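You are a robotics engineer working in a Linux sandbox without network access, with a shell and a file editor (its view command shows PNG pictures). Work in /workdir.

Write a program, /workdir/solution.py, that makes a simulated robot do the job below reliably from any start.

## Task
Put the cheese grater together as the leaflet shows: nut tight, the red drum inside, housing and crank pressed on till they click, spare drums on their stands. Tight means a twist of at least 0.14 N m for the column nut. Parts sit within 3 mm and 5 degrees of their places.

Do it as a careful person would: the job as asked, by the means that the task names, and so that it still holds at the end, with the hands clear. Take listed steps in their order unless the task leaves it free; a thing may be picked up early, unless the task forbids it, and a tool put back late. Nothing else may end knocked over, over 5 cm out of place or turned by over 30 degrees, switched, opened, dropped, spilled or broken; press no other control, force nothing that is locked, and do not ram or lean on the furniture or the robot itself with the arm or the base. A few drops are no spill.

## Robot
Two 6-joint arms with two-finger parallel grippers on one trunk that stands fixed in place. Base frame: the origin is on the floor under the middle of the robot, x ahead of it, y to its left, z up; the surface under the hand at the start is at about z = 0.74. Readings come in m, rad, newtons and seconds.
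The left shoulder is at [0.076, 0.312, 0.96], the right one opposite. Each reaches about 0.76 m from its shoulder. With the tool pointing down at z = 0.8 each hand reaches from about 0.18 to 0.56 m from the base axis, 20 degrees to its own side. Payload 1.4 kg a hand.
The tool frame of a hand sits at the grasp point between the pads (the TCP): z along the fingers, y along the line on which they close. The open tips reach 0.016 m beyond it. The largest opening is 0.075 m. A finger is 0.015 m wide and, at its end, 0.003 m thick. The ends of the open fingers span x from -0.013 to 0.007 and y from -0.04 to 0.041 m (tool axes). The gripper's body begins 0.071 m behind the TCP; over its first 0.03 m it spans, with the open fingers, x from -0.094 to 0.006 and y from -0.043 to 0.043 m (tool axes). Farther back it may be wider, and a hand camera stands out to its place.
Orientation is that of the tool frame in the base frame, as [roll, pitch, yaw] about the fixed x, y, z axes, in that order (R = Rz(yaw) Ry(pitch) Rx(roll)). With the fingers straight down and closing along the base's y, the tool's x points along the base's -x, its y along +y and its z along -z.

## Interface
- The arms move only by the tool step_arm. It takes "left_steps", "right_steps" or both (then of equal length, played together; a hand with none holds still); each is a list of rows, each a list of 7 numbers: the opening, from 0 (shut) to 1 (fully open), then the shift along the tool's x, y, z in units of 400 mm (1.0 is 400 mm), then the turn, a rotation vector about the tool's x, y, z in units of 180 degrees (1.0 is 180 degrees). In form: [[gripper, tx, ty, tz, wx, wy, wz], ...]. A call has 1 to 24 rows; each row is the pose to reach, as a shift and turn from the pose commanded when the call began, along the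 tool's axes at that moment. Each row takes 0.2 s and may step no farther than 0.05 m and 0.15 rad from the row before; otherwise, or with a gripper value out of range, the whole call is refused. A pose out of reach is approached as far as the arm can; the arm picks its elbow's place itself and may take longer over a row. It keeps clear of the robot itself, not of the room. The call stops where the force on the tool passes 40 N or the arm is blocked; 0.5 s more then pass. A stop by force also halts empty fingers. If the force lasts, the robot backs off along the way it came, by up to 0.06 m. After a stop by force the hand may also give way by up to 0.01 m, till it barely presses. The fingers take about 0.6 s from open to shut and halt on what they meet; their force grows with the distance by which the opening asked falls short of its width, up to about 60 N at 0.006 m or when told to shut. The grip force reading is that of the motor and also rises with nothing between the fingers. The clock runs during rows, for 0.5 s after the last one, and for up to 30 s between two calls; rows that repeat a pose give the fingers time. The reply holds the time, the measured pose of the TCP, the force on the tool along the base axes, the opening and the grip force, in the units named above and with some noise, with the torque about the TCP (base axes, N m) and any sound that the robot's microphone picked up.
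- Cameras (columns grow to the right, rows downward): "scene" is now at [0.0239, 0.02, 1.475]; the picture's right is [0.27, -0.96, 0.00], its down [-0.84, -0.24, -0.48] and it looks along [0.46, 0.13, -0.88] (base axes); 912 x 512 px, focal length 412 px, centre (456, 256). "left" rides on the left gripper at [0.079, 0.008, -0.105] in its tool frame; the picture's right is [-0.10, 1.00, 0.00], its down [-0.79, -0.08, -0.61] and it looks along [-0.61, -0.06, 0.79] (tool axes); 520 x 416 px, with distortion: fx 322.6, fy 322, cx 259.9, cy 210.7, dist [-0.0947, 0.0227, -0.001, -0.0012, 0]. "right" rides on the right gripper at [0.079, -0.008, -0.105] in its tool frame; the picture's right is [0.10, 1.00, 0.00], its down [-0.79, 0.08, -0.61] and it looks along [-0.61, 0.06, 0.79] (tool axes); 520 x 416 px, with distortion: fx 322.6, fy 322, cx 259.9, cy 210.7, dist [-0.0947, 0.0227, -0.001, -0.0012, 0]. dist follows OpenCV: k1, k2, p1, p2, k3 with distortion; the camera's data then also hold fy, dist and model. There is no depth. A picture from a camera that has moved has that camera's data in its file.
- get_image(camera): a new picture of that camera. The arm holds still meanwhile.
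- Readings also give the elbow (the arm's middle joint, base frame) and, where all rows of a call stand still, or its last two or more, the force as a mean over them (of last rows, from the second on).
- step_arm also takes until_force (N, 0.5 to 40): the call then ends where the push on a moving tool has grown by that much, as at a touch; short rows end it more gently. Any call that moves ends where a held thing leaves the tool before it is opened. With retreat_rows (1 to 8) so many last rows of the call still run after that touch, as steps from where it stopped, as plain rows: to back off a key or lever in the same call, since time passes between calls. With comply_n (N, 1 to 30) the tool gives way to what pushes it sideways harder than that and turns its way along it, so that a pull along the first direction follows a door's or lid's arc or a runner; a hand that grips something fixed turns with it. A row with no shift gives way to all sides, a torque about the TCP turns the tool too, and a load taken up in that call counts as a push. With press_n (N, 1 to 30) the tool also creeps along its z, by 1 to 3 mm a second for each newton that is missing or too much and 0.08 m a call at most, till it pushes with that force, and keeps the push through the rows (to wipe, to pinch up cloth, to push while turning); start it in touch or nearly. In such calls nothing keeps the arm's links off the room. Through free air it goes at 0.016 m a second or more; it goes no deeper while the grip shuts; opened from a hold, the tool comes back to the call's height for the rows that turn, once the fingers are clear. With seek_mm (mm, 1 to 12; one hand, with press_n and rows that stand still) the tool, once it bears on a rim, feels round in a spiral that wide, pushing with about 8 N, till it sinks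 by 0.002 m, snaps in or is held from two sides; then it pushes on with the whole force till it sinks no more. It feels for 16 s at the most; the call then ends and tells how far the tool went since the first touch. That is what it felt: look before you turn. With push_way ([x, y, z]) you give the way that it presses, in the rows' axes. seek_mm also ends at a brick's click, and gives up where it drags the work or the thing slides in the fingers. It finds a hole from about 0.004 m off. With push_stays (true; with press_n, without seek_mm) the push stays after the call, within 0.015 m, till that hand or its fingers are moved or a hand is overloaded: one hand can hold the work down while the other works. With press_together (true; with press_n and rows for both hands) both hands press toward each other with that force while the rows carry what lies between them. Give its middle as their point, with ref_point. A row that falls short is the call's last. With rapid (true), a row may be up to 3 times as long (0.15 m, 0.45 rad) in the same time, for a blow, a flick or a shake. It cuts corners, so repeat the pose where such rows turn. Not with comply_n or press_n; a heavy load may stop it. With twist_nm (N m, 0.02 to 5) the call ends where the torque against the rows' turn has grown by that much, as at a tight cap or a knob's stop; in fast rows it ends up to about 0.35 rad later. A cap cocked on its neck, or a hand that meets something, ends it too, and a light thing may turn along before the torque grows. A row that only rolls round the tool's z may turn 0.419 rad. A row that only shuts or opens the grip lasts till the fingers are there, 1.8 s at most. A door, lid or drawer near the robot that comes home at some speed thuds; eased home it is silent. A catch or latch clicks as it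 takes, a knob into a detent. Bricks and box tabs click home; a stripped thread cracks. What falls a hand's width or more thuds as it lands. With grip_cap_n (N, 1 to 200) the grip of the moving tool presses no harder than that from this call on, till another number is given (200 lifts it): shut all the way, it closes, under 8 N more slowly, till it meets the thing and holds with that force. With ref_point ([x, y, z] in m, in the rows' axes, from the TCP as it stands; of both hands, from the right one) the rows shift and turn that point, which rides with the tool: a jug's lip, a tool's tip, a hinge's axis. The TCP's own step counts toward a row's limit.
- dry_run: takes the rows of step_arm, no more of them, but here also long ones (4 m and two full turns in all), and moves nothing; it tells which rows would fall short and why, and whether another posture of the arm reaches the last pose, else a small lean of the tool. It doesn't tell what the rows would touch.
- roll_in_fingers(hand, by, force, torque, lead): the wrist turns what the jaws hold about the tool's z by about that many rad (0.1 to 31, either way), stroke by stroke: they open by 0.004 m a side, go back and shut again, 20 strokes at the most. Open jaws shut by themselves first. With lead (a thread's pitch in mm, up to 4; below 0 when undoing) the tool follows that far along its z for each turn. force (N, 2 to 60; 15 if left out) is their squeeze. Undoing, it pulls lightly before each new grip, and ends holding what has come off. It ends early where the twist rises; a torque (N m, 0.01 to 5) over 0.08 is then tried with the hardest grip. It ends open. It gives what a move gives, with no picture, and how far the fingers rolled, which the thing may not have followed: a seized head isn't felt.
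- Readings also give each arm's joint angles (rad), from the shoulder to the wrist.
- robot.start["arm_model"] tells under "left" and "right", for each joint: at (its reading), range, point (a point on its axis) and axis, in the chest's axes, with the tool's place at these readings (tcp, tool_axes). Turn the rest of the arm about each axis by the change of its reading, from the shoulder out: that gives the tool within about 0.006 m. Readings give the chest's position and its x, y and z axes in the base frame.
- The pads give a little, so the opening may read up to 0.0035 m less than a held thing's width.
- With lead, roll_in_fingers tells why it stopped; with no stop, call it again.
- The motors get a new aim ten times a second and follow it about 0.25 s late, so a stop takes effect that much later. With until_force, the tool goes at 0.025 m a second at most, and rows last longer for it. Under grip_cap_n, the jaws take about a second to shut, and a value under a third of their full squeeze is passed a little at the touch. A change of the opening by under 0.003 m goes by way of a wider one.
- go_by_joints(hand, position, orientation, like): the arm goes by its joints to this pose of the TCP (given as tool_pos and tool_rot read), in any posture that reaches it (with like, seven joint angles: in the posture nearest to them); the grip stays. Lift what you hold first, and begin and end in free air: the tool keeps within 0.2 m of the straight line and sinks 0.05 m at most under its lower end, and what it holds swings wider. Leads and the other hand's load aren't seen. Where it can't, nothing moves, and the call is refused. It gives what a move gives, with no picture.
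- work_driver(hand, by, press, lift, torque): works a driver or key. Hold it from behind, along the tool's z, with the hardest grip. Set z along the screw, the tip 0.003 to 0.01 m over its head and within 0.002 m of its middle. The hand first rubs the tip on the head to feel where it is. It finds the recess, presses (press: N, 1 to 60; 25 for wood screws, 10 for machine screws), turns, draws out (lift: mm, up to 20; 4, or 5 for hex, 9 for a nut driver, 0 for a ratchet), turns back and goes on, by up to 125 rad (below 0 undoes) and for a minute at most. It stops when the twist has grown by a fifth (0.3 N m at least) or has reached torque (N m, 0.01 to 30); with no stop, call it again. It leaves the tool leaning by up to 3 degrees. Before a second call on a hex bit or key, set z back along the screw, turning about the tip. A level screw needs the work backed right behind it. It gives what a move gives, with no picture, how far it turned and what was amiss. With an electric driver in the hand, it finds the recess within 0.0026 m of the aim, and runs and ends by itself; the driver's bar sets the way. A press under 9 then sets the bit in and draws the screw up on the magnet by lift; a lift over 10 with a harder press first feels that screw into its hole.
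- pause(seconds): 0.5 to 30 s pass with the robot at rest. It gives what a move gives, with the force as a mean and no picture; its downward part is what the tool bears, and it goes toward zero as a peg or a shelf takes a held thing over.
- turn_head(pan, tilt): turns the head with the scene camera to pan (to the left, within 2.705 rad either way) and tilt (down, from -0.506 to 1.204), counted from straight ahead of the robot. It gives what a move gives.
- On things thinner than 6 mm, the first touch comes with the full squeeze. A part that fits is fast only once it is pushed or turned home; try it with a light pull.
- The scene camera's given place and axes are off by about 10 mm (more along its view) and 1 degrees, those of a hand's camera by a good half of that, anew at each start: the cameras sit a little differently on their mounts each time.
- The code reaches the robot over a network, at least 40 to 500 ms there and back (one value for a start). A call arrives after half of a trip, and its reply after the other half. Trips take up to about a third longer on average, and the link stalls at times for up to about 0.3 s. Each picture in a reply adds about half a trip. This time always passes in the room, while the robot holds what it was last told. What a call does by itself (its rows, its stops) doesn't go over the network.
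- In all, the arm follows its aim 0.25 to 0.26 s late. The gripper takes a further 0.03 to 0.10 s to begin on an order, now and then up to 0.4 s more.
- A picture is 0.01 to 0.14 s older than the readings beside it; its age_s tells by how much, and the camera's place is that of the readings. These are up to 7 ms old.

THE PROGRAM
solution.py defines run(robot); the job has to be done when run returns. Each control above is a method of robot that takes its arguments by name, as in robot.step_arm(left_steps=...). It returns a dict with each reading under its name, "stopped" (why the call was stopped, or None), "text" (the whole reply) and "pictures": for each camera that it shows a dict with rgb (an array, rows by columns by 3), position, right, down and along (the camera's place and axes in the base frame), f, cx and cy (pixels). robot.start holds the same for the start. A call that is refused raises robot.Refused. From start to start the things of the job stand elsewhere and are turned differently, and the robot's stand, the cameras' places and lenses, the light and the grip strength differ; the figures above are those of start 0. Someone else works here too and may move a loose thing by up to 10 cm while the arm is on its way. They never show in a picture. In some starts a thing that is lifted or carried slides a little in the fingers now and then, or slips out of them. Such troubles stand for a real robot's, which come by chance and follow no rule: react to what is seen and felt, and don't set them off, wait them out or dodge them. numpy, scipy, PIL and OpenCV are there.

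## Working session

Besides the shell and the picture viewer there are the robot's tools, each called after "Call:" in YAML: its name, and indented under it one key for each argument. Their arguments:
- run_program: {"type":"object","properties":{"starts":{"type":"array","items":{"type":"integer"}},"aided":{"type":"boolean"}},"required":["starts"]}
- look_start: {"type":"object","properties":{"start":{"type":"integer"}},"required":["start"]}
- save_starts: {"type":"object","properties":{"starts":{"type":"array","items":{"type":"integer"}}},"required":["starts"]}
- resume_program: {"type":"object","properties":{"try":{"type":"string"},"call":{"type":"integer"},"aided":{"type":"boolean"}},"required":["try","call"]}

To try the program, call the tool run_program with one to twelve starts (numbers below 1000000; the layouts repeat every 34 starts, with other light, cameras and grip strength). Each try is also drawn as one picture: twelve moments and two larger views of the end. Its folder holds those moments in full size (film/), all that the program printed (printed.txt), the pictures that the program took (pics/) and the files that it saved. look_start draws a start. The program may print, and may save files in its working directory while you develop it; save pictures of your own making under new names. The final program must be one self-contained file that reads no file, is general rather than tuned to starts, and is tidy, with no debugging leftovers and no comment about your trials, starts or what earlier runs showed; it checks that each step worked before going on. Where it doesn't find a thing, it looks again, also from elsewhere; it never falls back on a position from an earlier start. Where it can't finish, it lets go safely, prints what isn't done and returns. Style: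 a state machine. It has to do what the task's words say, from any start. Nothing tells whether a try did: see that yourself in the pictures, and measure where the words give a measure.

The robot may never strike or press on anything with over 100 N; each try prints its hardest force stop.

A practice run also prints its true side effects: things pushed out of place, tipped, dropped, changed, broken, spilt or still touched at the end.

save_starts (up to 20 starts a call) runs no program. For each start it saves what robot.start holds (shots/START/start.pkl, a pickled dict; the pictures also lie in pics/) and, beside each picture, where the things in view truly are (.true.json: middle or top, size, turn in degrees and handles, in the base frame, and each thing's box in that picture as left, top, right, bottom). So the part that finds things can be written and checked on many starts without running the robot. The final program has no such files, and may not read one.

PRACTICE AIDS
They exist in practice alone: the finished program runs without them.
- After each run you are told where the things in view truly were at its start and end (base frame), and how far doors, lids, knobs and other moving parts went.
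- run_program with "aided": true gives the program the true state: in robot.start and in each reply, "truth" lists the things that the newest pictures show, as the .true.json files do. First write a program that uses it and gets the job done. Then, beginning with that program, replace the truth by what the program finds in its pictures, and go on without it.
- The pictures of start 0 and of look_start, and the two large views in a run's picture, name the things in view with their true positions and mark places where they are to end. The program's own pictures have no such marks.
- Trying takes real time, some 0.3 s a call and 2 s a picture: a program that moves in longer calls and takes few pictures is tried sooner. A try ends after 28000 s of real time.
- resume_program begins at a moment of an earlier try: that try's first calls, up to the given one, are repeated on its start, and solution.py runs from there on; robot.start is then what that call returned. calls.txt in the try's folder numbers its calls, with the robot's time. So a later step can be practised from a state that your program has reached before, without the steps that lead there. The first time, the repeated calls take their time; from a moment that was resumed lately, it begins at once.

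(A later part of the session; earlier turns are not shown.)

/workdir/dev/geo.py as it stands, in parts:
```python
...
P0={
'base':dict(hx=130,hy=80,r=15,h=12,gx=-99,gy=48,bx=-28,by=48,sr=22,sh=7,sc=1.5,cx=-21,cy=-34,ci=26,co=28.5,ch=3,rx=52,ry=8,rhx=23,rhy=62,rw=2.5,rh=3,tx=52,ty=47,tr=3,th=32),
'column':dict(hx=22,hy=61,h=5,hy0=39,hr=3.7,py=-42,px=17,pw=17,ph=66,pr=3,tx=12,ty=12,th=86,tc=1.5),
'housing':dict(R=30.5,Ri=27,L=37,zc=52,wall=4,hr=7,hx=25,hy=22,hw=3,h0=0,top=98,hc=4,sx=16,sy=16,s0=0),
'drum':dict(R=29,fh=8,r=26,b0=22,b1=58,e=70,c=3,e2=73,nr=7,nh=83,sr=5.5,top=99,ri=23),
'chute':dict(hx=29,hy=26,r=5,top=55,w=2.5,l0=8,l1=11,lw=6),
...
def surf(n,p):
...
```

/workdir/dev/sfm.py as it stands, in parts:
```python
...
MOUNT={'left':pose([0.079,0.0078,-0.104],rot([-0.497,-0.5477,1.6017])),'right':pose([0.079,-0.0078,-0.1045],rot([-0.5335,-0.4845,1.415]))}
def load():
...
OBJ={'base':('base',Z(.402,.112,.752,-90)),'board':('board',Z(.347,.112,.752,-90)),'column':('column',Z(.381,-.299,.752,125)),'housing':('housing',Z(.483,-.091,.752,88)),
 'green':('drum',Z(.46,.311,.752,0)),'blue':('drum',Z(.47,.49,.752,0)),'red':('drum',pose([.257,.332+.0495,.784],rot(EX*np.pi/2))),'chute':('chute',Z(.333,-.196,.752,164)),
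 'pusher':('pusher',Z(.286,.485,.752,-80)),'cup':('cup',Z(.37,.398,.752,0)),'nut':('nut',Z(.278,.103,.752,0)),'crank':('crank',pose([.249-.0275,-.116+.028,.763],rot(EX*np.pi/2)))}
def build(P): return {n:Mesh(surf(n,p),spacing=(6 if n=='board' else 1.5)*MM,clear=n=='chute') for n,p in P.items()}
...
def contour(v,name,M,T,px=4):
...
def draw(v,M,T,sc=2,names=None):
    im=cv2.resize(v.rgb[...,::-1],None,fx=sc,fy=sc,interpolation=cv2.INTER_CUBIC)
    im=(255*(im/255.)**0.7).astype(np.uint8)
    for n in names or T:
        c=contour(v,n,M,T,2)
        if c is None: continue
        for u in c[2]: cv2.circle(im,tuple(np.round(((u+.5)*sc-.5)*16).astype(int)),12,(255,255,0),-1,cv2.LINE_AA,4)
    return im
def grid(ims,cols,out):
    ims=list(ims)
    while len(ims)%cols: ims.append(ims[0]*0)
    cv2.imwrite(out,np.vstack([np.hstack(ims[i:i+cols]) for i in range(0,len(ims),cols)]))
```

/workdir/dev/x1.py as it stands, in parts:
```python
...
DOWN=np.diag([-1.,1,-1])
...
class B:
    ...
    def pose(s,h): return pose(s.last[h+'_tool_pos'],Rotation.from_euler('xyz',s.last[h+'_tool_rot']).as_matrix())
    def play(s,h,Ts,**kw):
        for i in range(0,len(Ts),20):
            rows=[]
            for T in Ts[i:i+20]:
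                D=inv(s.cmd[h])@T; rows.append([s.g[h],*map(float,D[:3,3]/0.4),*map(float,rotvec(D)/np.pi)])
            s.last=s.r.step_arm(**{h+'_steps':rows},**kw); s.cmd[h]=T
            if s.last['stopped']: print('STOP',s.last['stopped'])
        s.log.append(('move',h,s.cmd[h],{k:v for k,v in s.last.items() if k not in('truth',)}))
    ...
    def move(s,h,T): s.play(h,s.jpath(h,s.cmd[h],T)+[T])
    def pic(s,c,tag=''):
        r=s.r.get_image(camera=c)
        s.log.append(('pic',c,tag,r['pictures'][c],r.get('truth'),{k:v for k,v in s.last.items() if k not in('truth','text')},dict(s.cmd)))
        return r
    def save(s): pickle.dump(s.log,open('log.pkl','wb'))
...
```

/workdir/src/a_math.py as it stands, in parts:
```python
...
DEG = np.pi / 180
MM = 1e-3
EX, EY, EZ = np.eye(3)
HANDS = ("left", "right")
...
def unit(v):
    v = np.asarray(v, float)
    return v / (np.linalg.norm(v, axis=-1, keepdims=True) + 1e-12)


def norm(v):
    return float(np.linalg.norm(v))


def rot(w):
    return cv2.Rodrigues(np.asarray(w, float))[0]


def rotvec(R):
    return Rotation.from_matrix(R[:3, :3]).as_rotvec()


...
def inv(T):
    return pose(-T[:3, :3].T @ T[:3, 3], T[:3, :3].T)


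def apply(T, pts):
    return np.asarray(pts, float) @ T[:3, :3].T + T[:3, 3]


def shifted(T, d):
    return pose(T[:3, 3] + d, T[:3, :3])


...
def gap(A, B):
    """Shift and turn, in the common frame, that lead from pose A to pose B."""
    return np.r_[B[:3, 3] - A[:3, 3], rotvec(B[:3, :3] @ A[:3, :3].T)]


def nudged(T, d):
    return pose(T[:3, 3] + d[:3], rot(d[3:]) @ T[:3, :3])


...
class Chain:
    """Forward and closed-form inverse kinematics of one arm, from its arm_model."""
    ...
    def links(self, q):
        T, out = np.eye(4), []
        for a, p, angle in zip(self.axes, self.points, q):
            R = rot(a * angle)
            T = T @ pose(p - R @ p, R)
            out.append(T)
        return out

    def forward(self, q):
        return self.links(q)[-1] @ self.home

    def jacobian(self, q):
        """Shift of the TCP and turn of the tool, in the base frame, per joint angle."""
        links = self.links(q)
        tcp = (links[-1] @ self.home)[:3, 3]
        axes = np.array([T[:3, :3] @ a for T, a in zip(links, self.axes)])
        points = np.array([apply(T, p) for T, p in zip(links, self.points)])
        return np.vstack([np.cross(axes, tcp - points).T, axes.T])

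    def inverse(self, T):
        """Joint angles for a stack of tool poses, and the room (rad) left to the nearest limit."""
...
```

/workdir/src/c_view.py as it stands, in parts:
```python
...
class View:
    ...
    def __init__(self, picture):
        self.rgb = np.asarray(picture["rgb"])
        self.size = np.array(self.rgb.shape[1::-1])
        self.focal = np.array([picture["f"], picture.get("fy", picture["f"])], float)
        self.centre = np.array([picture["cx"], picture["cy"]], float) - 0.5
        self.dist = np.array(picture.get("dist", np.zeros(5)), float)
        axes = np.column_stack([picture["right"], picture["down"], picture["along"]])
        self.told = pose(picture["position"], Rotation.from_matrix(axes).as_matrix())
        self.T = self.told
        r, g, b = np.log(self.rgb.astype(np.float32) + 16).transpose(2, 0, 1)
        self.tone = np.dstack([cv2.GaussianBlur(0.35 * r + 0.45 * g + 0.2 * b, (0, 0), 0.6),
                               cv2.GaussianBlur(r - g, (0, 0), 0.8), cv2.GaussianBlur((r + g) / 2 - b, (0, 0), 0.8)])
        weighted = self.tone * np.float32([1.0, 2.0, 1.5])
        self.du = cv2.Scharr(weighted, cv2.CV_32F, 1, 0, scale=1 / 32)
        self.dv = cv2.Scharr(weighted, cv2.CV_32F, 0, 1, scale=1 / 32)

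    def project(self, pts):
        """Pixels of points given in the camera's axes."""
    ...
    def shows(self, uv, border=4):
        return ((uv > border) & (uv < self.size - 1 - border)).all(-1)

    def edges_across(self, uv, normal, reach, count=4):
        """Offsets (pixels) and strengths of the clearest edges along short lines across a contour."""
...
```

View /workdir/v/a.png

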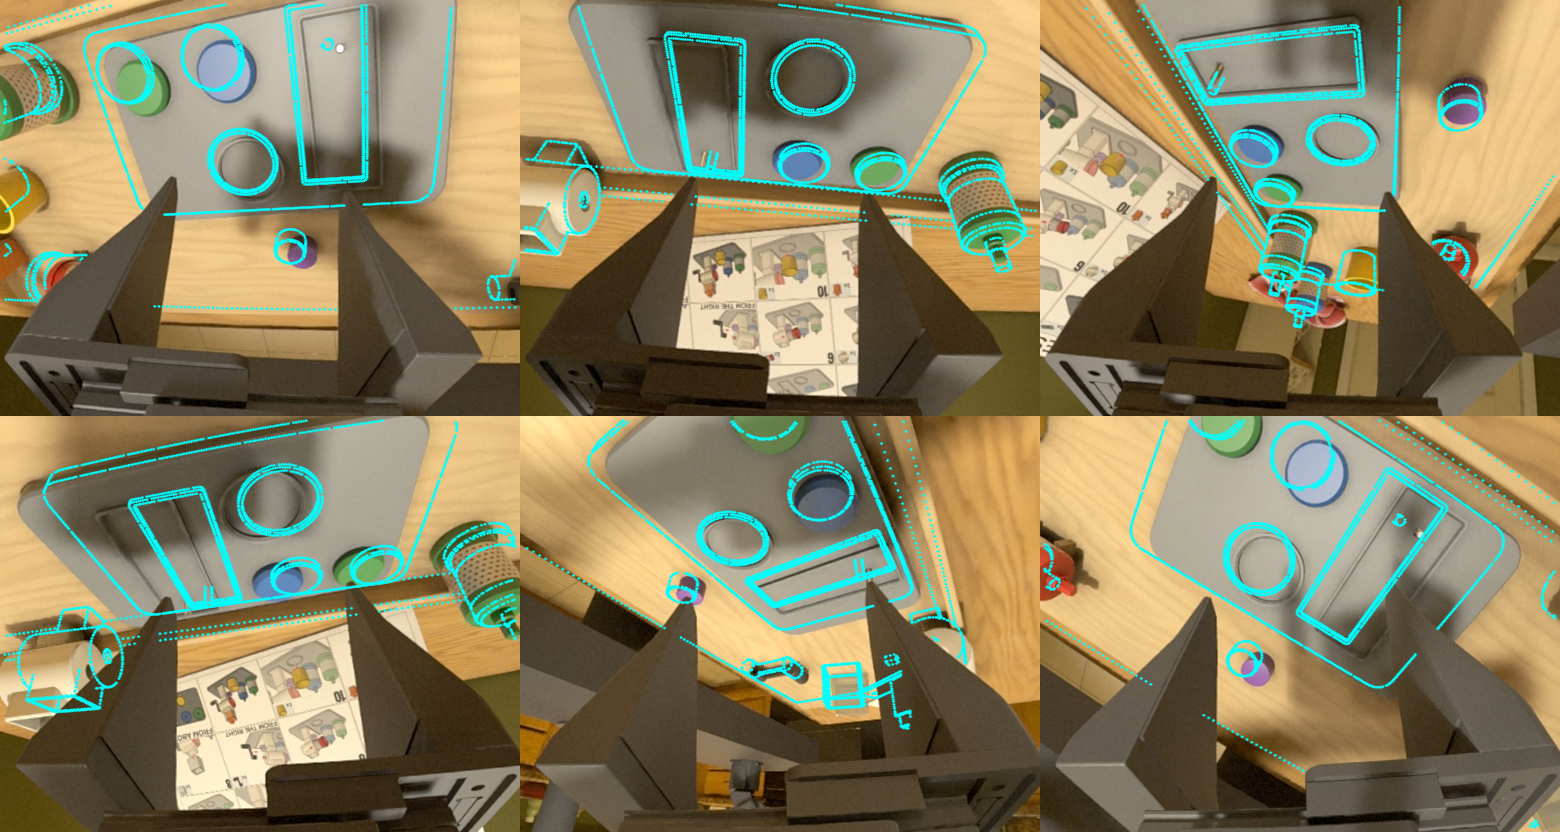

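```bash
cd /workdir; cat >> src/c_view.py <<'E'

    def edge_maps(self, spread):
        """For eight directions, how clear an edge lies within a few pixels of each place."""
        if spread not in self.maps:
            uu, uv, vv = ((a * b).sum(2) for a, b in ((self.du, self.du), (self.du, self.dv), (self.dv, self.dv)))
            uu, uv, vv = (cv2.GaussianBlur(m, (0, 0), 0.6) for m in (uu, uv, vv))
            slope = np.sqrt(np.hypot(uu - vv, 2 * uv))
            sharp = slope - 0.8 * cv2.erode(slope, np.ones((5, 5), np.uint8))
            strength = sharp ** 2 / (sharp ** 2 + 0.035 ** 2)
            angle = 0.5 * np.arctan2(2 * uv, uu - vv)
            disc = cv2.getStructuringElement(cv2.MORPH_ELLIPSE, (2 * spread + 1,) * 2)
            maps = []
            for k in range(8):
                agree = np.cos(angle - np.float32(k * np.pi / 8)) ** 2
                agree = agree * agree
                m = cv2.GaussianBlur(cv2.dilate(strength * agree * agree * agree, disc), (0, 0), 0.4 + 0.4 * spread)
                maps.append(m - 0.5 * cv2.blur(m, (12 + 6 * spread + 1,) * 2))
            self.maps[spread] = np.array(maps, np.float32)
        return self.maps[spread]

    def match(self, uv, normal, shifts, spread=2, weight=None):
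        """How well a contour lies on the picture's edges at each of some shifts."""
        way = np.round(np.arctan2(normal[:, 1], normal[:, 0]) * 8 / np.pi).astype(int) % 8
        at = np.round(uv).astype(np.int32)[None] + np.asarray(shifts, np.int32)[:, None]
        u, v = np.clip(at[..., 0], 0, self.size[0] - 1), np.clip(at[..., 1], 0, self.size[1] - 1)
        found = self.edge_maps(spread)[way, v, u]
        found[(u != at[..., 0]) | (v != at[..., 1]) | self.blind[v, u]] = 0.15
        return np.average(found, axis=1, weights=weight)


def square(reach, step):
    line = np.arange(-(reach // step), reach // step + 1) * step
    return np.stack(np.meshgrid(line, line), -1).reshape(-1, 2)
E
sed -i 's/^        self.T = self.told$/        self.T = self.told\n        self.maps = {}\n        self.blind = np.zeros(self.rgb.shape[:2], bool)/' src/c_view.py
cat >> dev/sfm.py <<'E'
def assign(v,uv,n,sig):
    off,st=v.edges_across(uv,n,int(np.ceil(2.5*sig)))
    w=st*np.exp(-0.5*(off/sig)**2); s=w.sum(1)
    return (w*off).sum(1)/(s+1e-9), s/(s+0.25)
def pixgrad(v,p,n):
    g=np.stack([((v.project(p+1e-5*e)-v.project(p))*n).sum(1)/1e-5 for e in np.eye(3)],1)
    return g@v.T[:3,:3].T
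def refine_cam(v,M,T,sigs,names=None):
    for sig in sigs:
        cs=[c for c in (contour(v,n,M,T) for n in names or T) if c]
        if not cs: return 0
        p=np.vstack([c[1] for c in cs]);n=np.vstack([c[3] for c in cs]); W=apply(v.T,p)
        for it in range(3):
            p=apply(inv(v.T),W); r,w=assign(v,v.project(p),n,sig); g=pixgrad(v,p,n)
            J=np.hstack([-g,-np.cross(W-v.T[:3,3],g)]); ww=w/sig**2/4
            Pr=np.diag([1/.008**2]*3+[1/.05**2]*3)
            d=np.linalg.solve(J.T@(J*ww[:,None])+Pr,J.T@(ww*r)+Pr@gap(v.T,v.prior))
            v.T=nudged(v.T,1.3*d)
    return w.mean()
def align(v,M,T,reach=44):
    best=[]; T0=v.prior
    for roll in (-2,0,2):
        v.T=T0@pose(R=rot(EZ*roll*DEG))
        cs=[c for c in (contour(v,n,M,T) for n in T) if c]
        if not cs: return 0
        uv=np.vstack([c[2] for c in cs]);n=np.vstack([c[3] for c in cs]); sh=square(reach,2)
        s=v.match(uv,n,sh,3); d=sh[s.argmax()]
        best.append((s.max(),v.T@pose(R=rot([d[1]/380,-d[0]/380,0]))))
    v.T=max(best,key=lambda b:b[0])[1]
    return refine_cam(v,M,T,[6,4,3,2,1.5])
E
cat > dev/t3.py <<'E'
exec(open('dev/sfm.py').read())
V=load(); M=build(P0); T={n:o[1] for n,o in OBJ.items()}
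t=time.time()
for k,v in enumerate(V):
    v.prior=v.told; v.blind=v.mask>0
    v.q=align(v,M,T); v.maps={}
    D=inv(v.told)@v.T
    if k%3==0: print(k,v.cam,v.tag,'%.2f'%v.q,D[:3,3]*1e3,rotvec(D)/DEG)
print(time.time()-t)
pickle.dump(([v.T for v in V],[v.q for v in V],P0,T),open('v/ba0.pkl','wb'))
grid([draw(V[i],M,T,1) for i in (2,17,25,31,41,60)],3,'v/a.png'); print(time.time()-t)
E
python3 dev/t3.py
```

```text
0 right leaf 0.00 [0. 0. 0.] [-0.  0. -2.]
3 right grater base 0.71 [15.98 -5.94 -2.31] [-1.51 -2.18  1.31]
6 right grater base 0.69 [ 6.43 -6.06 -7.12] [-0.38 -0.46  2.12]
9 right grater base 0.68 [-0.9   3.19 -5.99] [ 1.44 -2.42  0.84]
12 right grater base 0.72 [13.29 -1.03 -0.16] [-1.56 -3.04  0.43]
15 right grater base 0.69 [  8.1  -10.39  -7.74] [-1.21 -0.62  2.29]
18 right grater housing 0.65 [-0.84 -6.04 -2.82] [-0.64  0.46  1.73]
21 right grater housing 0.63 [ 6.02  5.87 -3.54] [ 2.14 -3.31  0.29]
24 right grater column 0.68 [ 8.62  0.21 -7.01] [ 1.32 -3.41 -0.67]
27 right grater column 0.61 [ 9.63  4.17 -5.67] [ 2.25 -3.37  0.3 ]
30 left food pusher 0.71 [-2.16 -6.17 -1.18] [0.12 1.68 1.88]
33 left food pusher 0.70 [7.63 4.32 7.24] [ 0.01 -2.14 -1.28]
36 left fine drum 0.68 [0.25 2.49 6.1 ] [1.75 1.06 1.76]
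39 left grater base 0.69 [-2.05  3.69 10.23] [-1.05  1.57  2.08]
42 left grater base 0.67 [  1.5  -12.    -0.25] [-0.32 -2.86 -0.77]
45 left grater base 0.66 [ 7.34 -6.03 -1.38] [ 1.   -2.83 -1.88]
48 left grater base 0.67 [-3.68  6.93 10.55] [-0.08  2.53  1.98]
51 left grater base 0.69 [ 5.09 -6.71 -2.13] [ 1.15 -2.43 -1.2 ]
54 right leaf 0.79 [ 0.39 -1.18 -0.9 ] [ 0.08 -1.31  1.63]
57 right feed chute 0.64 [10.58 -7.85 -4.15] [-2.23 -3.3  -0.32]
60 right feed chute 0.61 [-0.54 -5.82 -2.54] [-1.1   0.68  1.99]
63 right grater crank 0.77 [-0.72  0.7  -2.1 ] [-1.21  0.33  2.06]
66 right grater crank 0.60 [-0.41  9.83 -2.35] [ 2.92 -1.56  0.32]
69 left catch cup 0.70 [4.99 9.11 1.37] [ 1.95 -0.75  0.77]
72 left coarse drum 0.70 [-6.32  2.79  4.21] [1.26 1.76 1.86]
75 left coarse drum 0.67 [2.27 8.28 4.87] [ 2.56 -0.07  1.03]
78 left coarse drum 0.67 [2.37 8.2  3.94] [ 2.55 -0.03  0.99]
46.43098187446594
46.71801400184631
```

View /workdir/v/a.png

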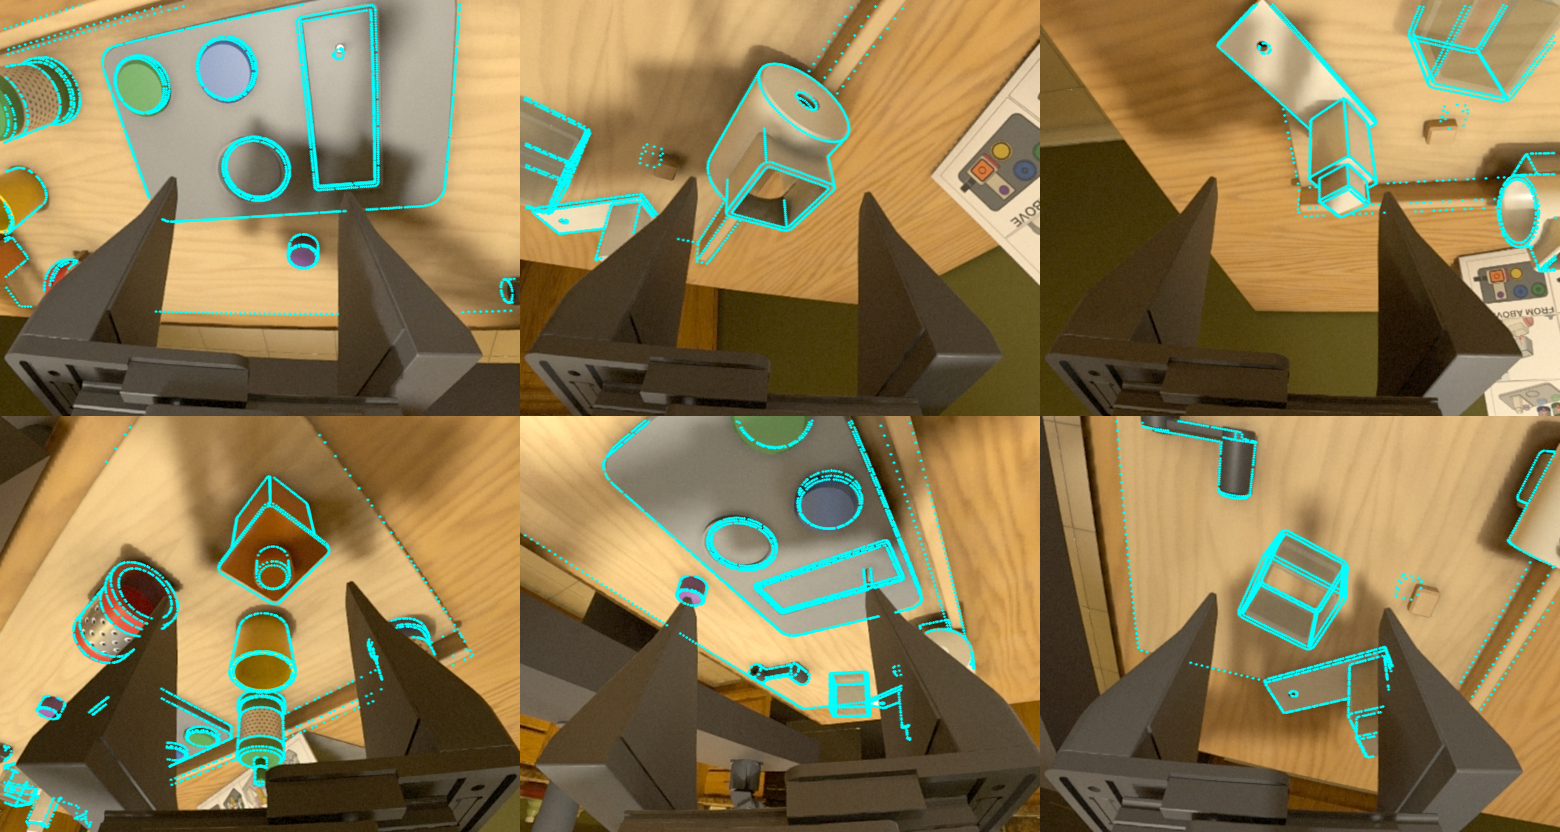

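```bash
cd /workdir; cat >> dev/sfm.py <<'E'
def verts(n,p): return np.vstack([r.reshape(-1,3) for r,_ in surf(n,p)])
FIX={'base':['hx','hy','th'],'board':['hx','hy','h']}
def ba(V,P,T,sig,camsig=(.008,.05),its=3,lens=False):
    M=build(P); gi={};N=0
    for n in P:
        gi[n]=slice(N,N+len(P[n])); N+=len(P[n])
    oi={}
    for n in T: oi[n]=slice(N,N+6); N+=6
    ci=[slice(N+6*k,N+6*k+6) for k in range(len(V))]; N+=6*len(V)
    dV={n:np.stack([(verts(n,{**P[n],k:P[n][k]+.01})-M[n].vertices)/.01 for k in P[n]],-1) for n in P}
    obs=[]
    for k,v in enumerate(V):
        for n in T:
            c=contour(v,n,M,T)
            if c:
                kd=OBJ[n][0]; m=M[kd]; i=c[0]; s=m.share[i][:,:,None]
                obs.append((k,n,m.points[i],dV[kd][m.ends[0][i]]*(1-s)+dV[kd][m.ends[1][i]]*s,c[3]))
    dP={n:np.zeros(len(P[n])) for n in P}
    for it in range(its):
        H=np.zeros((N,N)); b=np.zeros(N); tot=[]
        for k,n,X,dX,nr in obs:
            v=V[k];kd=OBJ[n][0]; W=apply(T[n],X+dX@dP[kd]); p=apply(inv(v.T),W)
            r,w=assign(v,v.project(p),nr,sig); g=pixgrad(v,p,nr); tot.append(np.c_[r,w])
            J=np.hstack([np.einsum('ni,nik->nk',g@T[n][:3,:3],dX),g,np.cross(W-T[n][:3,3],g),-g,-np.cross(W-v.T[:3,3],g)])
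            ix=np.r_[gi[kd],oi[n],ci[k]]; ww=w/sig**2/2
            H[np.ix_(ix,ix)]+=J.T@(J*ww[:,None]); b[ix]+=J.T@(ww*r)
        def prior(s,sd,r):
            ix=np.r_[s]; H[ix,ix]+=1/np.array(sd)**2; b[ix]+=r/np.array(sd)**2
        for n in P: prior(gi[n],[0.003 if k in FIX.get(n,[]) else 3 for k in P[n]],np.array([P0[n][k]-P[n][k] for k in P[n]])-dP[n])
        for n in T: prior(oi[n],[1e-6]*6 if n in('base','board') else [.002,.002,.002,.01,.01,.02] if n in('red','crank') else [.001,.001,1e-6,1e-5,1e-5,.01],gap(T[n],OBJ[n][1]))
        for k,v in enumerate(V): prior(ci[k],[camsig[0]]*3+[camsig[1]]*3,gap(v.T,v.prior))
        d=1.3*np.linalg.solve(H,b)
        for n in P: dP[n]+=d[gi[n]]
        for n in T: T[n]=nudged(T[n],d[oi[n]])
        for k,v in enumerate(V): v.T=nudged(v.T,d[ci[k]]); v.H=H[ci[k],ci[k]].copy()
    for n in P:
        for k,x in zip(list(P[n]),dP[n]): P[n][k]+=x
    tot=np.vstack(tot); print('sig',sig,'w',tot[:,1].mean(),'rms',np.sqrt(np.average(tot[:,0]**2,weights=tot[:,1])),flush=True)
def show(P):
    for n in P: print(n,' '.join('%s=%.1f'%kv for kv in P[n].items()))
E
cat > dev/t4.py <<'E'
exec(open('dev/sfm.py').read())
import copy
V=load(); Ts,qs,P,T=pickle.load(open('v/ba0.pkl','rb'))
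P0['board'].update(kx=285,ky=80,kz=18); P=copy.deepcopy(P0)
for v,t in zip(V,Ts): v.T=t; v.prior=v.told
for sig in [4,3,3,2,2,1.5,1.5,1,1]: ba(V,P,T,sig)
show(P)
for n in T: print(n,gap(OBJ[n][1],T[n])*([1e3]*3+[1/DEG]*3))
pickle.dump(([v.T for v in V],[v.H for v in V],P,T),open('v/ba1.pkl','wb'))
E
time python3 dev/t4.py
cat > dev/t5.py <<'E'
exec(open('dev/sfm.py').read())
from scipy.optimize import least_squares
V=load(); Ts,Hs,P,T=pickle.load(open(sys.argv[1],'rb'))
d0=pickle.load(open(f'shots/4/start.pkl','rb'))
for h in HANDS:
    ch=Chain(d0['arm_model'][h],[0,0,0.96])
    D=[]
    for v,t,H in zip(V,Ts,Hs):
        if v.cam!=h: continue
        C=np.linalg.inv(H)
        if np.sqrt(np.trace(C[3:,3:]))>0.012: continue
        tool=v.told@inv(MOUNT[h]); q=ch.inverse(tool)[0][0]
        J=ch.jacobian(q); L=ch.links(q)
        # gravity moments of unit masses at elbow, wrist pitch, hand
        ax=J[3:].T; pts=np.array([apply(a,p) for a,p in zip(L,ch.points)])
        mom=lambda c,n: np.array([np.cross(ax[j],c-pts[j])@-EZ if j<n else 0 for j in range(6)])
        g=1.2*mom(pts[2],2)+0.9*mom(pts[3],3)+0.5*mom(pts[4],4)+1.0*mom(apply(tool,[-.04,0,-.11]),6)
        D.append((q,t,np.linalg.cholesky(np.linalg.inv(C+np.diag([.0005**2]*3+[.002**2]*3))).T,g*9.81,np.clip((ch.inverse(v.cmd)[0][0]-q)/.003,-1,1)))
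    for name,use in [('mount',[0]),('joints',[1]),('mount+joints',[0,1]),('+sag',[0,1,2]),('+sag+play',[0,1,2,3]),('+dir',[0,1,2,3,4]),('+scale',[0,1,2,3,5]),('+base',[0,1,2,3,6]),('all',[0,1,2,3,4,5,6])]:
        def res(x,raw=False):
            X=np.zeros((7,6)); X[use]=x.reshape(-1,6); out=[]
            for q,t,W,g,dr in D:
                e=gap(nudged(pose(ch.points[0]),X[6])@pose(-ch.points[0])@ch.forward(q+X[1]+X[2]*g+X[3]*np.tanh(g/.05)+X[4]*dr+X[5]*(q-[0,.3,1.6,1.1,1.57,0]))@nudged(np.eye(4),X[0])@MOUNT[h],t)
                out.append(e if raw else W@e)
            return np.array(out) if raw else np.r_[np.ravel(out),x/.04]
        r=least_squares(res,np.zeros(6*len(use)),loss='soft_l1',max_nfev=12)
        e=res(r.x,True); print(h,len(D),name,'%.0f'%r.cost,np.median(abs(e),0)*1.48*([1e3]*3+[1/DEG]*3))
        if name in('+sag+play','all'): print(r.x.reshape(-1,6)*1e3)
E
python3 dev/t5.py v/ba1.pkl
```

```text
sig 4 w 0.835841378739346 rms 0.9583940778430006
sig 3 w 0.8142495300647331 rms 0.8013111041834404
sig 3 w 0.8132601910398519 rms 0.8019606055756588
sig 2 w 0.7741653187568615 rms 0.7547712296790288
sig 2 w 0.7746107486829179 rms 0.7499100931247785
sig 1.5 w 0.7385839124615257 rms 0.7091519207909543
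sig 1.5 w 0.7400255865749172 rms 0.7052804727753996
sig 1 w 0.6761182971012033 rms 0.6301860351966675
sig 1 w 0.6778589674737167 rms 0.6239549205787109
base hx=130.0 hy=80.0 r=19.7 h=12.1 gx=-96.6 gy=44.7 bx=-26.3 by=44.6 sr=21.8 sh=6.6 sc=-0.4 cx=-24.1 cy=-35.0 ci=27.9 co=27.9 ch=1.0 rx=55.3 ry=6.1 rhx=24.9 rhy=63.8 rw=0.0 rh=3.5 tx=55.8 ty=44.3 tr=-0.0 th=32.0
column hx=22.2 hy=61.6 h=4.6 hy0=41.2 hr=3.1 py=-41.7 px=17.1 pw=15.0 ph=65.3 pr=3.9 tx=12.5 ty=10.6 th=83.1 tc=-0.0
housing R=30.6 Ri=30.3 L=37.0 zc=51.4 wall=0.2 hr=8.0 hx=22.0 hy=19.0 hw=0.1 h0=-2.4 top=98.0 hc=-3.4 sx=17.1 sy=15.7 s0=-2.3
drum R=28.8 fh=9.3 r=26.0 b0=21.9 b1=60.9 e=71.6 c=-0.1 e2=71.7 nr=6.8 nh=85.7 sr=5.4 top=97.4 ri=26.0
chute hx=25.9 hy=22.5 r=1.0 top=54.6 w=-0.1 l0=8.0 l1=11.0 lw=6.0
pusher hx=19.8 hy=17.9 r=1.1 h=62.0 fx=26.1 fy=22.8 fr=4.9 fh=62.7 kr=9.2 top=84.0 kc=0.1
cup r0=22.7 r1=28.6 top=51.7 w=-0.0 fl=0.2
nut r=13.7 top=17.0 c=-0.2
crank hr=10.6 hh=21.2 a0=15.6 a1=20.9 aw=6.6 L=55.2 kr=10.6 k0=14.1 top=55.7 sr=5.5 kc=3.4
board hx=430.0 hy=165.0 h=12.0 ry=160.1 rw=5.8 rh=35.1 rx=430.7 kx=286.7 ky=82.7 kh=8.0 kz=20.3
base [-0.  0. -0.  0. -0.  0.]
board [ 0. -0. -0.  0. -0. -0.]
column [ 0.36 -1.43  0.    0.    0.    0.17]
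housing [ 1.12 -0.72 -0.   -0.    0.    0.23]
green [0.82 0.9  0.   0.   0.   0.38]
blue [ 0.84  1.52 -0.    0.    0.    0.08]
red [ 0.06  0.83  0.58 -0.04 -0.21 -0.02]
chute [ 0.04 -0.92  0.   -0.   -0.    0.25]
pusher [ 0.3   1.28  0.    0.    0.   -0.51]
cup [ 0.25  1.21 -0.    0.    0.   -0.01]
nut [-0.44  0.03  0.    0.    0.   -0.04]
crank [-0.1  -0.43  0.54 -0.45  0.64 -0.17]
left 34 mount 1099 [6.68 4.38 2.62 1.55 1.95 0.37]
left 34 joints 609 [2.52 4.44 3.9  0.4  0.2  0.27]
left 34 mount+joints 520 [3.88 3.78 2.58 0.5  0.23 0.28]
left 34 +sag 582 [3.59 3.68 3.17 0.49 0.34 0.26]
left 34 +sag+play 491 [2.07 4.57 1.85 0.31 0.36 0.25]
[[ -2.98  -0.86   2.25   0.41   2.4    4.67]
 [ -0.02  27.44 -11.45  48.48  19.93  -4.64]
 [  0.    -1.72  -4.88  18.06  -1.87  -0.25]
 [  0.    27.44 -11.45  -1.25  -0.35  -5.05]]
left 34 +dir 461 [1.86 3.33 1.82 0.34 0.39 0.12]
left 34 +scale 593 [3.96 3.05 3.63 0.55 0.48 0.27]
left 34 +base 228 [0.65 1.29 1.41 0.39 0.18 0.29]
left 34 all 208 [0.53 1.33 1.43 0.46 0.25 0.18]
[[-3.49  0.26 -0.8  -1.85  2.96  2.28]
 [ 2.82  1.71  1.    3.08  8.47 -2.3 ]
 [-0.   -0.3   5.1   0.42 -0.31 -0.  ]
 [-0.    1.71  1.    1.54 -3.14 -0.08]
 [-2.03 -0.6   0.01  1.96 -3.13 -0.86]
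 [-0.95 -1.62  1.05 -0.02  0.48 -0.24]
 [12.56  1.92  4.03  4.69  0.14 -2.82]]
right 40 mount 1228 [6.32 4.37 4.59 0.75 3.09 0.19]
right 40 joints 802 [4.08 4.44 2.9  0.7  0.83 0.21]
right 40 mount+joints 444 [1.3  3.29 2.66 0.42 0.26 0.17]
right 40 +sag 312 [1.24 2.93 0.99 0.23 0.34 0.2 ]
right 40 +sag+play 305 [1.14 2.83 0.98 0.23 0.33 0.19]
[[  4.71   0.09  -0.27  12.54   3.15  22.92]
 [ 16.1  -28.38  32.23 -45.96  23.34  22.93]
 [ -0.     2.64  -4.98   9.46   5.49  -0.2 ]
 [  0.   -28.38  32.23   3.67   2.22  -7.56]]
right 40 +dir 283 [1.09 3.15 0.8  0.26 0.33 0.1 ]
right 40 +scale 340 [1.75 1.19 1.72 0.26 0.37 0.38]
right 40 +base 193 [1.12 1.37 0.69 0.14 0.12 0.19]
right 40 all 116 [0.82 0.78 0.59 0.13 0.12 0.1 ]
[[  4.4    0.05   2.55  13.03   1.08  18.26]
 [  2.1   -9.11  -2.11 -22.66  22.29  18.26]
 [ -0.     1.82  -0.87   6.92   0.41   0.11]
 [  0.    -9.11  -2.11   2.16   2.26   2.18]
 [ -2.72  -0.65  -0.58  -0.7   -1.79  -0.21]
 [  2.47   6.83   8.16  -5.92  -1.02   0.35]
 [ -7.27  -0.77   0.11   4.4   -8.15   2.14]]
real	0m42.047s
user	1m8.260s
sys	0m0.971s
```

```bash
cd /workdir; cat >> dev/sfm.py <<'E'
def crop(v,X,size,out=480,M=None,T=None,names=None,gamma=0.7):
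    p=apply(inv(v.T),X); c=v.project(p); s=out/(size/p[2]*v.focal[0])
    A=np.array([[s,0,out/2-s*c[0]],[0,s,out/2-s*c[1]]])
    im=cv2.warpAffine(v.rgb[...,::-1],A,(out,out),flags=cv2.INTER_CUBIC); im=(255*(im/255.)**gamma).astype(np.uint8)
    for n in names or []:
        k=contour(v,n,M,T,2)
        if k:
            for u in k[2]: cv2.circle(im,tuple(np.round((A@np.r_[u,1])*16).astype(int)),16,(255,0,0),-1,cv2.LINE_AA,4)
    return im
def nearest(V,X,n,sep=0.3):
    c=[]
    for v in V:
        p=apply(inv(v.T),X); u=v.project(p)
        if p[2]>0 and v.shows(u,30) and not v.mask[int(u[1]),int(u[0])]: c.append((p[2],v))
    out=[]
    for d,v in sorted(c,key=lambda a:a[0]):
        if all(norm(unit(v.T[:3,3]-X)-unit(o.T[:3,3]-X))>sep for o in out): out.append(v)
    return out[:n]
def loadba(f):
    V=load(); Ts,Hs,P,T=pickle.load(open(f,'rb'))
    for v,t in zip(V,Ts): v.T=t; v.prior=v.told
    return V,P,T
E
cat > dev/t6.py <<'E'
exec(open('dev/sfm.py').read())
V,P,T=loadba('v/ba1.pkl'); M=build(P0); ims=[]
for n,X,s,k in [('base',[55,55,15],.07,2),('base',[-26,45,15],.07,1),('base',[-24,-35,15],.08,1),('column',[0,-41,70],.07,2),('housing',[0,0,80],.1,2),('red',[0,0,88],.05,2),('crank',[0,0,10],.05,2)]:
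    X=apply(T[n],np.array(X)*MM)
    ims+=[crop(v,X,s,gamma=0.45 if n=='crank' else 0.8) for v in nearest(V,X,k,0.6)]
grid(ims,4,'v/a.png')
E
python3 dev/t6.py
```

```text
(no output)
```

View /workdir/v/a.png

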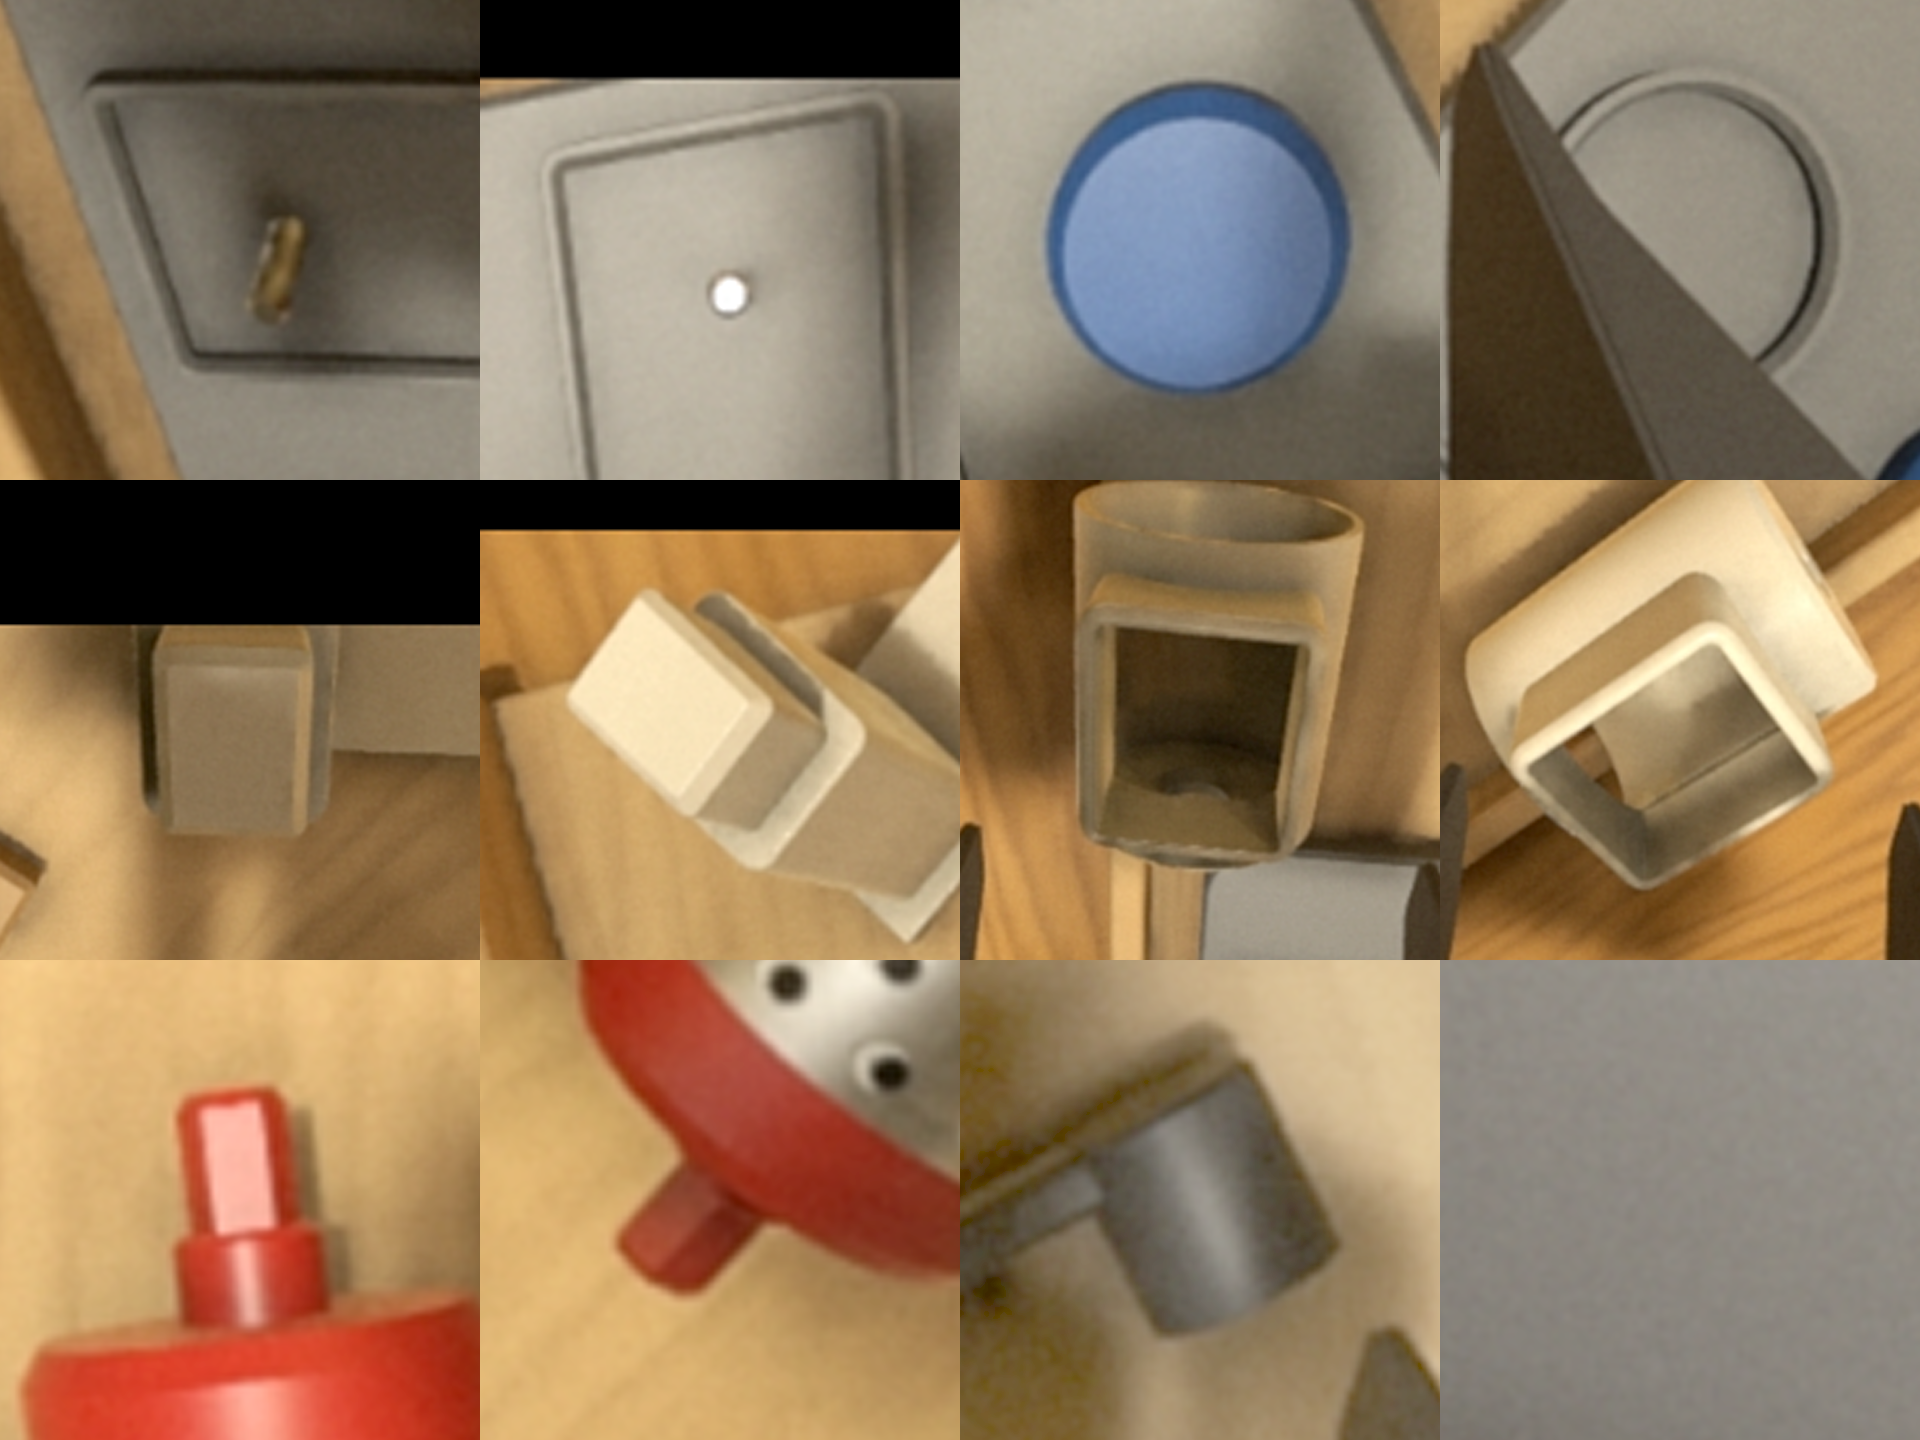

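```bash
cd /workdir; cat src/a_math.py dev/x1.py > solution.py; cat >> solution.py <<'E'
def run(robot):
    b=B(robot); rng=np.random.default_rng(0); t=time.time()
    out=open('o.txt','w')
    def rep(tag,h='right'):
        T=b.pose(h); c=b.ch[h]
        print(tag,np.round(T[:3,3]*1e3,1),'err',np.round(gap(b.cmd[h],T)[:3]*1e3,1),np.round((c.inverse(T)[0]-c.inverse(b.cmd[h])[0])[0]*1e3),b.last[h+'_ft_force'],b.last['clock'],b.last['stopped'],[l for l in b.last['text'].split('\n') if not l.startswith(('left_','right_','chest','head','clock','right joints'))],file=out,flush=True)
    h='right'
    b.move(h,pose([0.36,0.0,0.87],rot(EZ*0.7)@DOWN))
    for g in (0.5,0.,1.):
        b.g[h]=g; b.play(h,[b.cmd[h]]); b.pic(h,'grip'); rep('grip')
    for yaw,g in ((0.7,1),(-0.6,1),(1.9,0),(2.6,1)):
        b.g[h]=g; b.move(h,pose([0.36,-0.03,0.87],rot(EZ*yaw)@DOWN))
        b.move('left',pose([0.34,0.15,0.9],rot(-EZ*1.45)@rot(-EY*0.85)@DOWN)); b.pic('left','other')
    b.move('left',pose([0.3,0.4,0.97],DOWN))
    b.g[h]=0.
    b.move(h,pose([0.34,-0.03,0.87],rot(EZ*0.7)@DOWN))
    b.line(h,pose([0.34,-0.03,0.79],rot(EZ*0.7)@DOWN)); rep('start')
    b.last=robot.pause(seconds=1); rep('pause')
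    for ax in (2,0):
        for s in [-1]*2+[1]*8+[-1]*4:
            b.line(h,shifted(b.cmd[h],np.eye(3)[ax]*s*0.002)); rep('step%d %d'%(ax,s))
    T0=b.cmd[h]
    b.line(h,shifted(T0,[0,0,-0.05]),step=0.005,until_force=5); rep('until5')
    b.play(h,[b.cmd[h]]*3); rep('still')
    b.cmd[h]=b.pose(h); b.line(h,shifted(b.cmd[h],[0,0,0.04])); rep('up'); b.line(h,shifted(b.cmd[h],[0,0,-0.025])); rep('down')
    b.play(h,[b.cmd[h]]*15,press_n=10); rep('press10')
    b.play(h,[b.cmd[h]]*3); rep('still')
    b.cmd[h]=b.pose(h); b.line(h,shifted(b.cmd[h],[0,0,0.04])); rep('up'); b.line(h,shifted(b.cmd[h],[0,0,-0.025])); rep('down')
    b.pic(h,'push')
    for k in range(9):
        b.line(h,shifted(b.cmd[h],[0,0,-0.006])); rep('push'); b.pic(h,'push')
    b.line(h,shifted(b.cmd[h],[0,0,0.15])); rep('up')
    b.move(h,pose([0.3,-0.3,0.97],DOWN))
    for yaw in (0,1.57,-1.57):
      for z in (0.77,0.83,0.9):
        for x in np.arange(0.32,0.1,-0.02):
            rows=[]
            for T in (pose([0.35,-0.2,z],rot(EZ*yaw)@DOWN),pose([x,-0.2,z],rot(EZ*yaw)@DOWN)):
                D=inv(b.cmd[h])@T; rows.append([1,*map(float,D[:3,3]/0.4),*map(float,rotvec(D)/np.pi)])
            r=robot.dry_run(right_steps=rows)
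            if 'short' in r['text']: break
        print(yaw,z,round(x,2),r['text'][:150],file=out,flush=True)
    b.save(); print(time.time()-t)
E
```

```text
(no output)
```

Call:
run_program:
  starts: [4]
  aided: true

```text
start 4: the program ran to its end; ended at 96 s after 155 calls; force stops 0; side effects: none; picture: runs/007_start4/film.png
truly, at the start (base frame, m): grater column middle [0.381, -0.299, 0.795], turned 125.0 degrees; coarse drum middle [0.257, 0.332, 0.784], turned 0.0 degrees; fine drum middle [0.46, 0.311, 0.802], turned 91.0 degrees; medium drum middle [0.47, 0.49, 0.802], turned 142.0 degrees; feed chute middle [0.333, -0.196, 0.779], turned 164.0 degrees; food pusher middle [0.286, 0.485, 0.793], turned -80.0 degrees; catch cup middle [0.37, 0.398, 0.778], turned 26.0 degrees; column nut middle [0.278, 0.103, 0.761], turned -50.0 degrees; grater housing middle [0.483, -0.091, 0.801], turned 88.0 degrees; grater crank middle [0.249, -0.116, 0.763], turned 0.0 degrees; grater board middle [0.347, 0.112, 0.759], turned -90.0 degrees; grater base middle [0.402, 0.112, 0.768], turned -90.0 degrees; green napkin middle [0.3, 0.783, 0.76], its own corners [[0.321, 0.768, 0.74], [0.283, 0.662, 0.741], [0.346, 0.743, 0.751], [0.282, 0.927, 0.741]], 18% lying open; red striped towel middle [0.555, 0.732, 0.759], its own corners [[0.53, 0.819, 0.753], [0.464, 0.699, 0.741], [0.542, 0.623, 0.742], [0.729, 0.771, 0.742]], 31% lying open
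truly, at the end (base frame, m): grater column middle [0.381, -0.299, 0.795], turned 125.0 degrees; coarse drum middle [0.257, 0.332, 0.784], turned 0.0 degrees; fine drum middle [0.46, 0.311, 0.802], turned 91.0 degrees; medium drum middle [0.47, 0.49, 0.802], turned 142.0 degrees; feed chute middle [0.333, -0.196, 0.779], turned 164.0 degrees; food pusher middle [0.286, 0.485, 0.793], turned -80.0 degrees; catch cup middle [0.37, 0.398, 0.778], turned 26.0 degrees; column nut middle [0.278, 0.103, 0.761], turned -50.0 degrees; grater housing middle [0.483, -0.091, 0.801], turned 88.0 degrees; grater crank middle [0.249, -0.116, 0.763], turned 0.0 degrees; grater board middle [0.347, 0.112, 0.759], turned -90.0 degrees; grater base middle [0.402, 0.112, 0.768], turned -90.0 degrees; green napkin middle [0.3, 0.783, 0.76], its own corners [[0.321, 0.768, 0.74], [0.283, 0.662, 0.741], [0.346, 0.743, 0.751], [0.282, 0.927, 0.741]], 18% lying open
STOP stopped in row 8 (right hand): the force on the tool changed by as much as was asked; the commanded pose now lies on the row's line, as far along as the tool got
142.70761489868164
```

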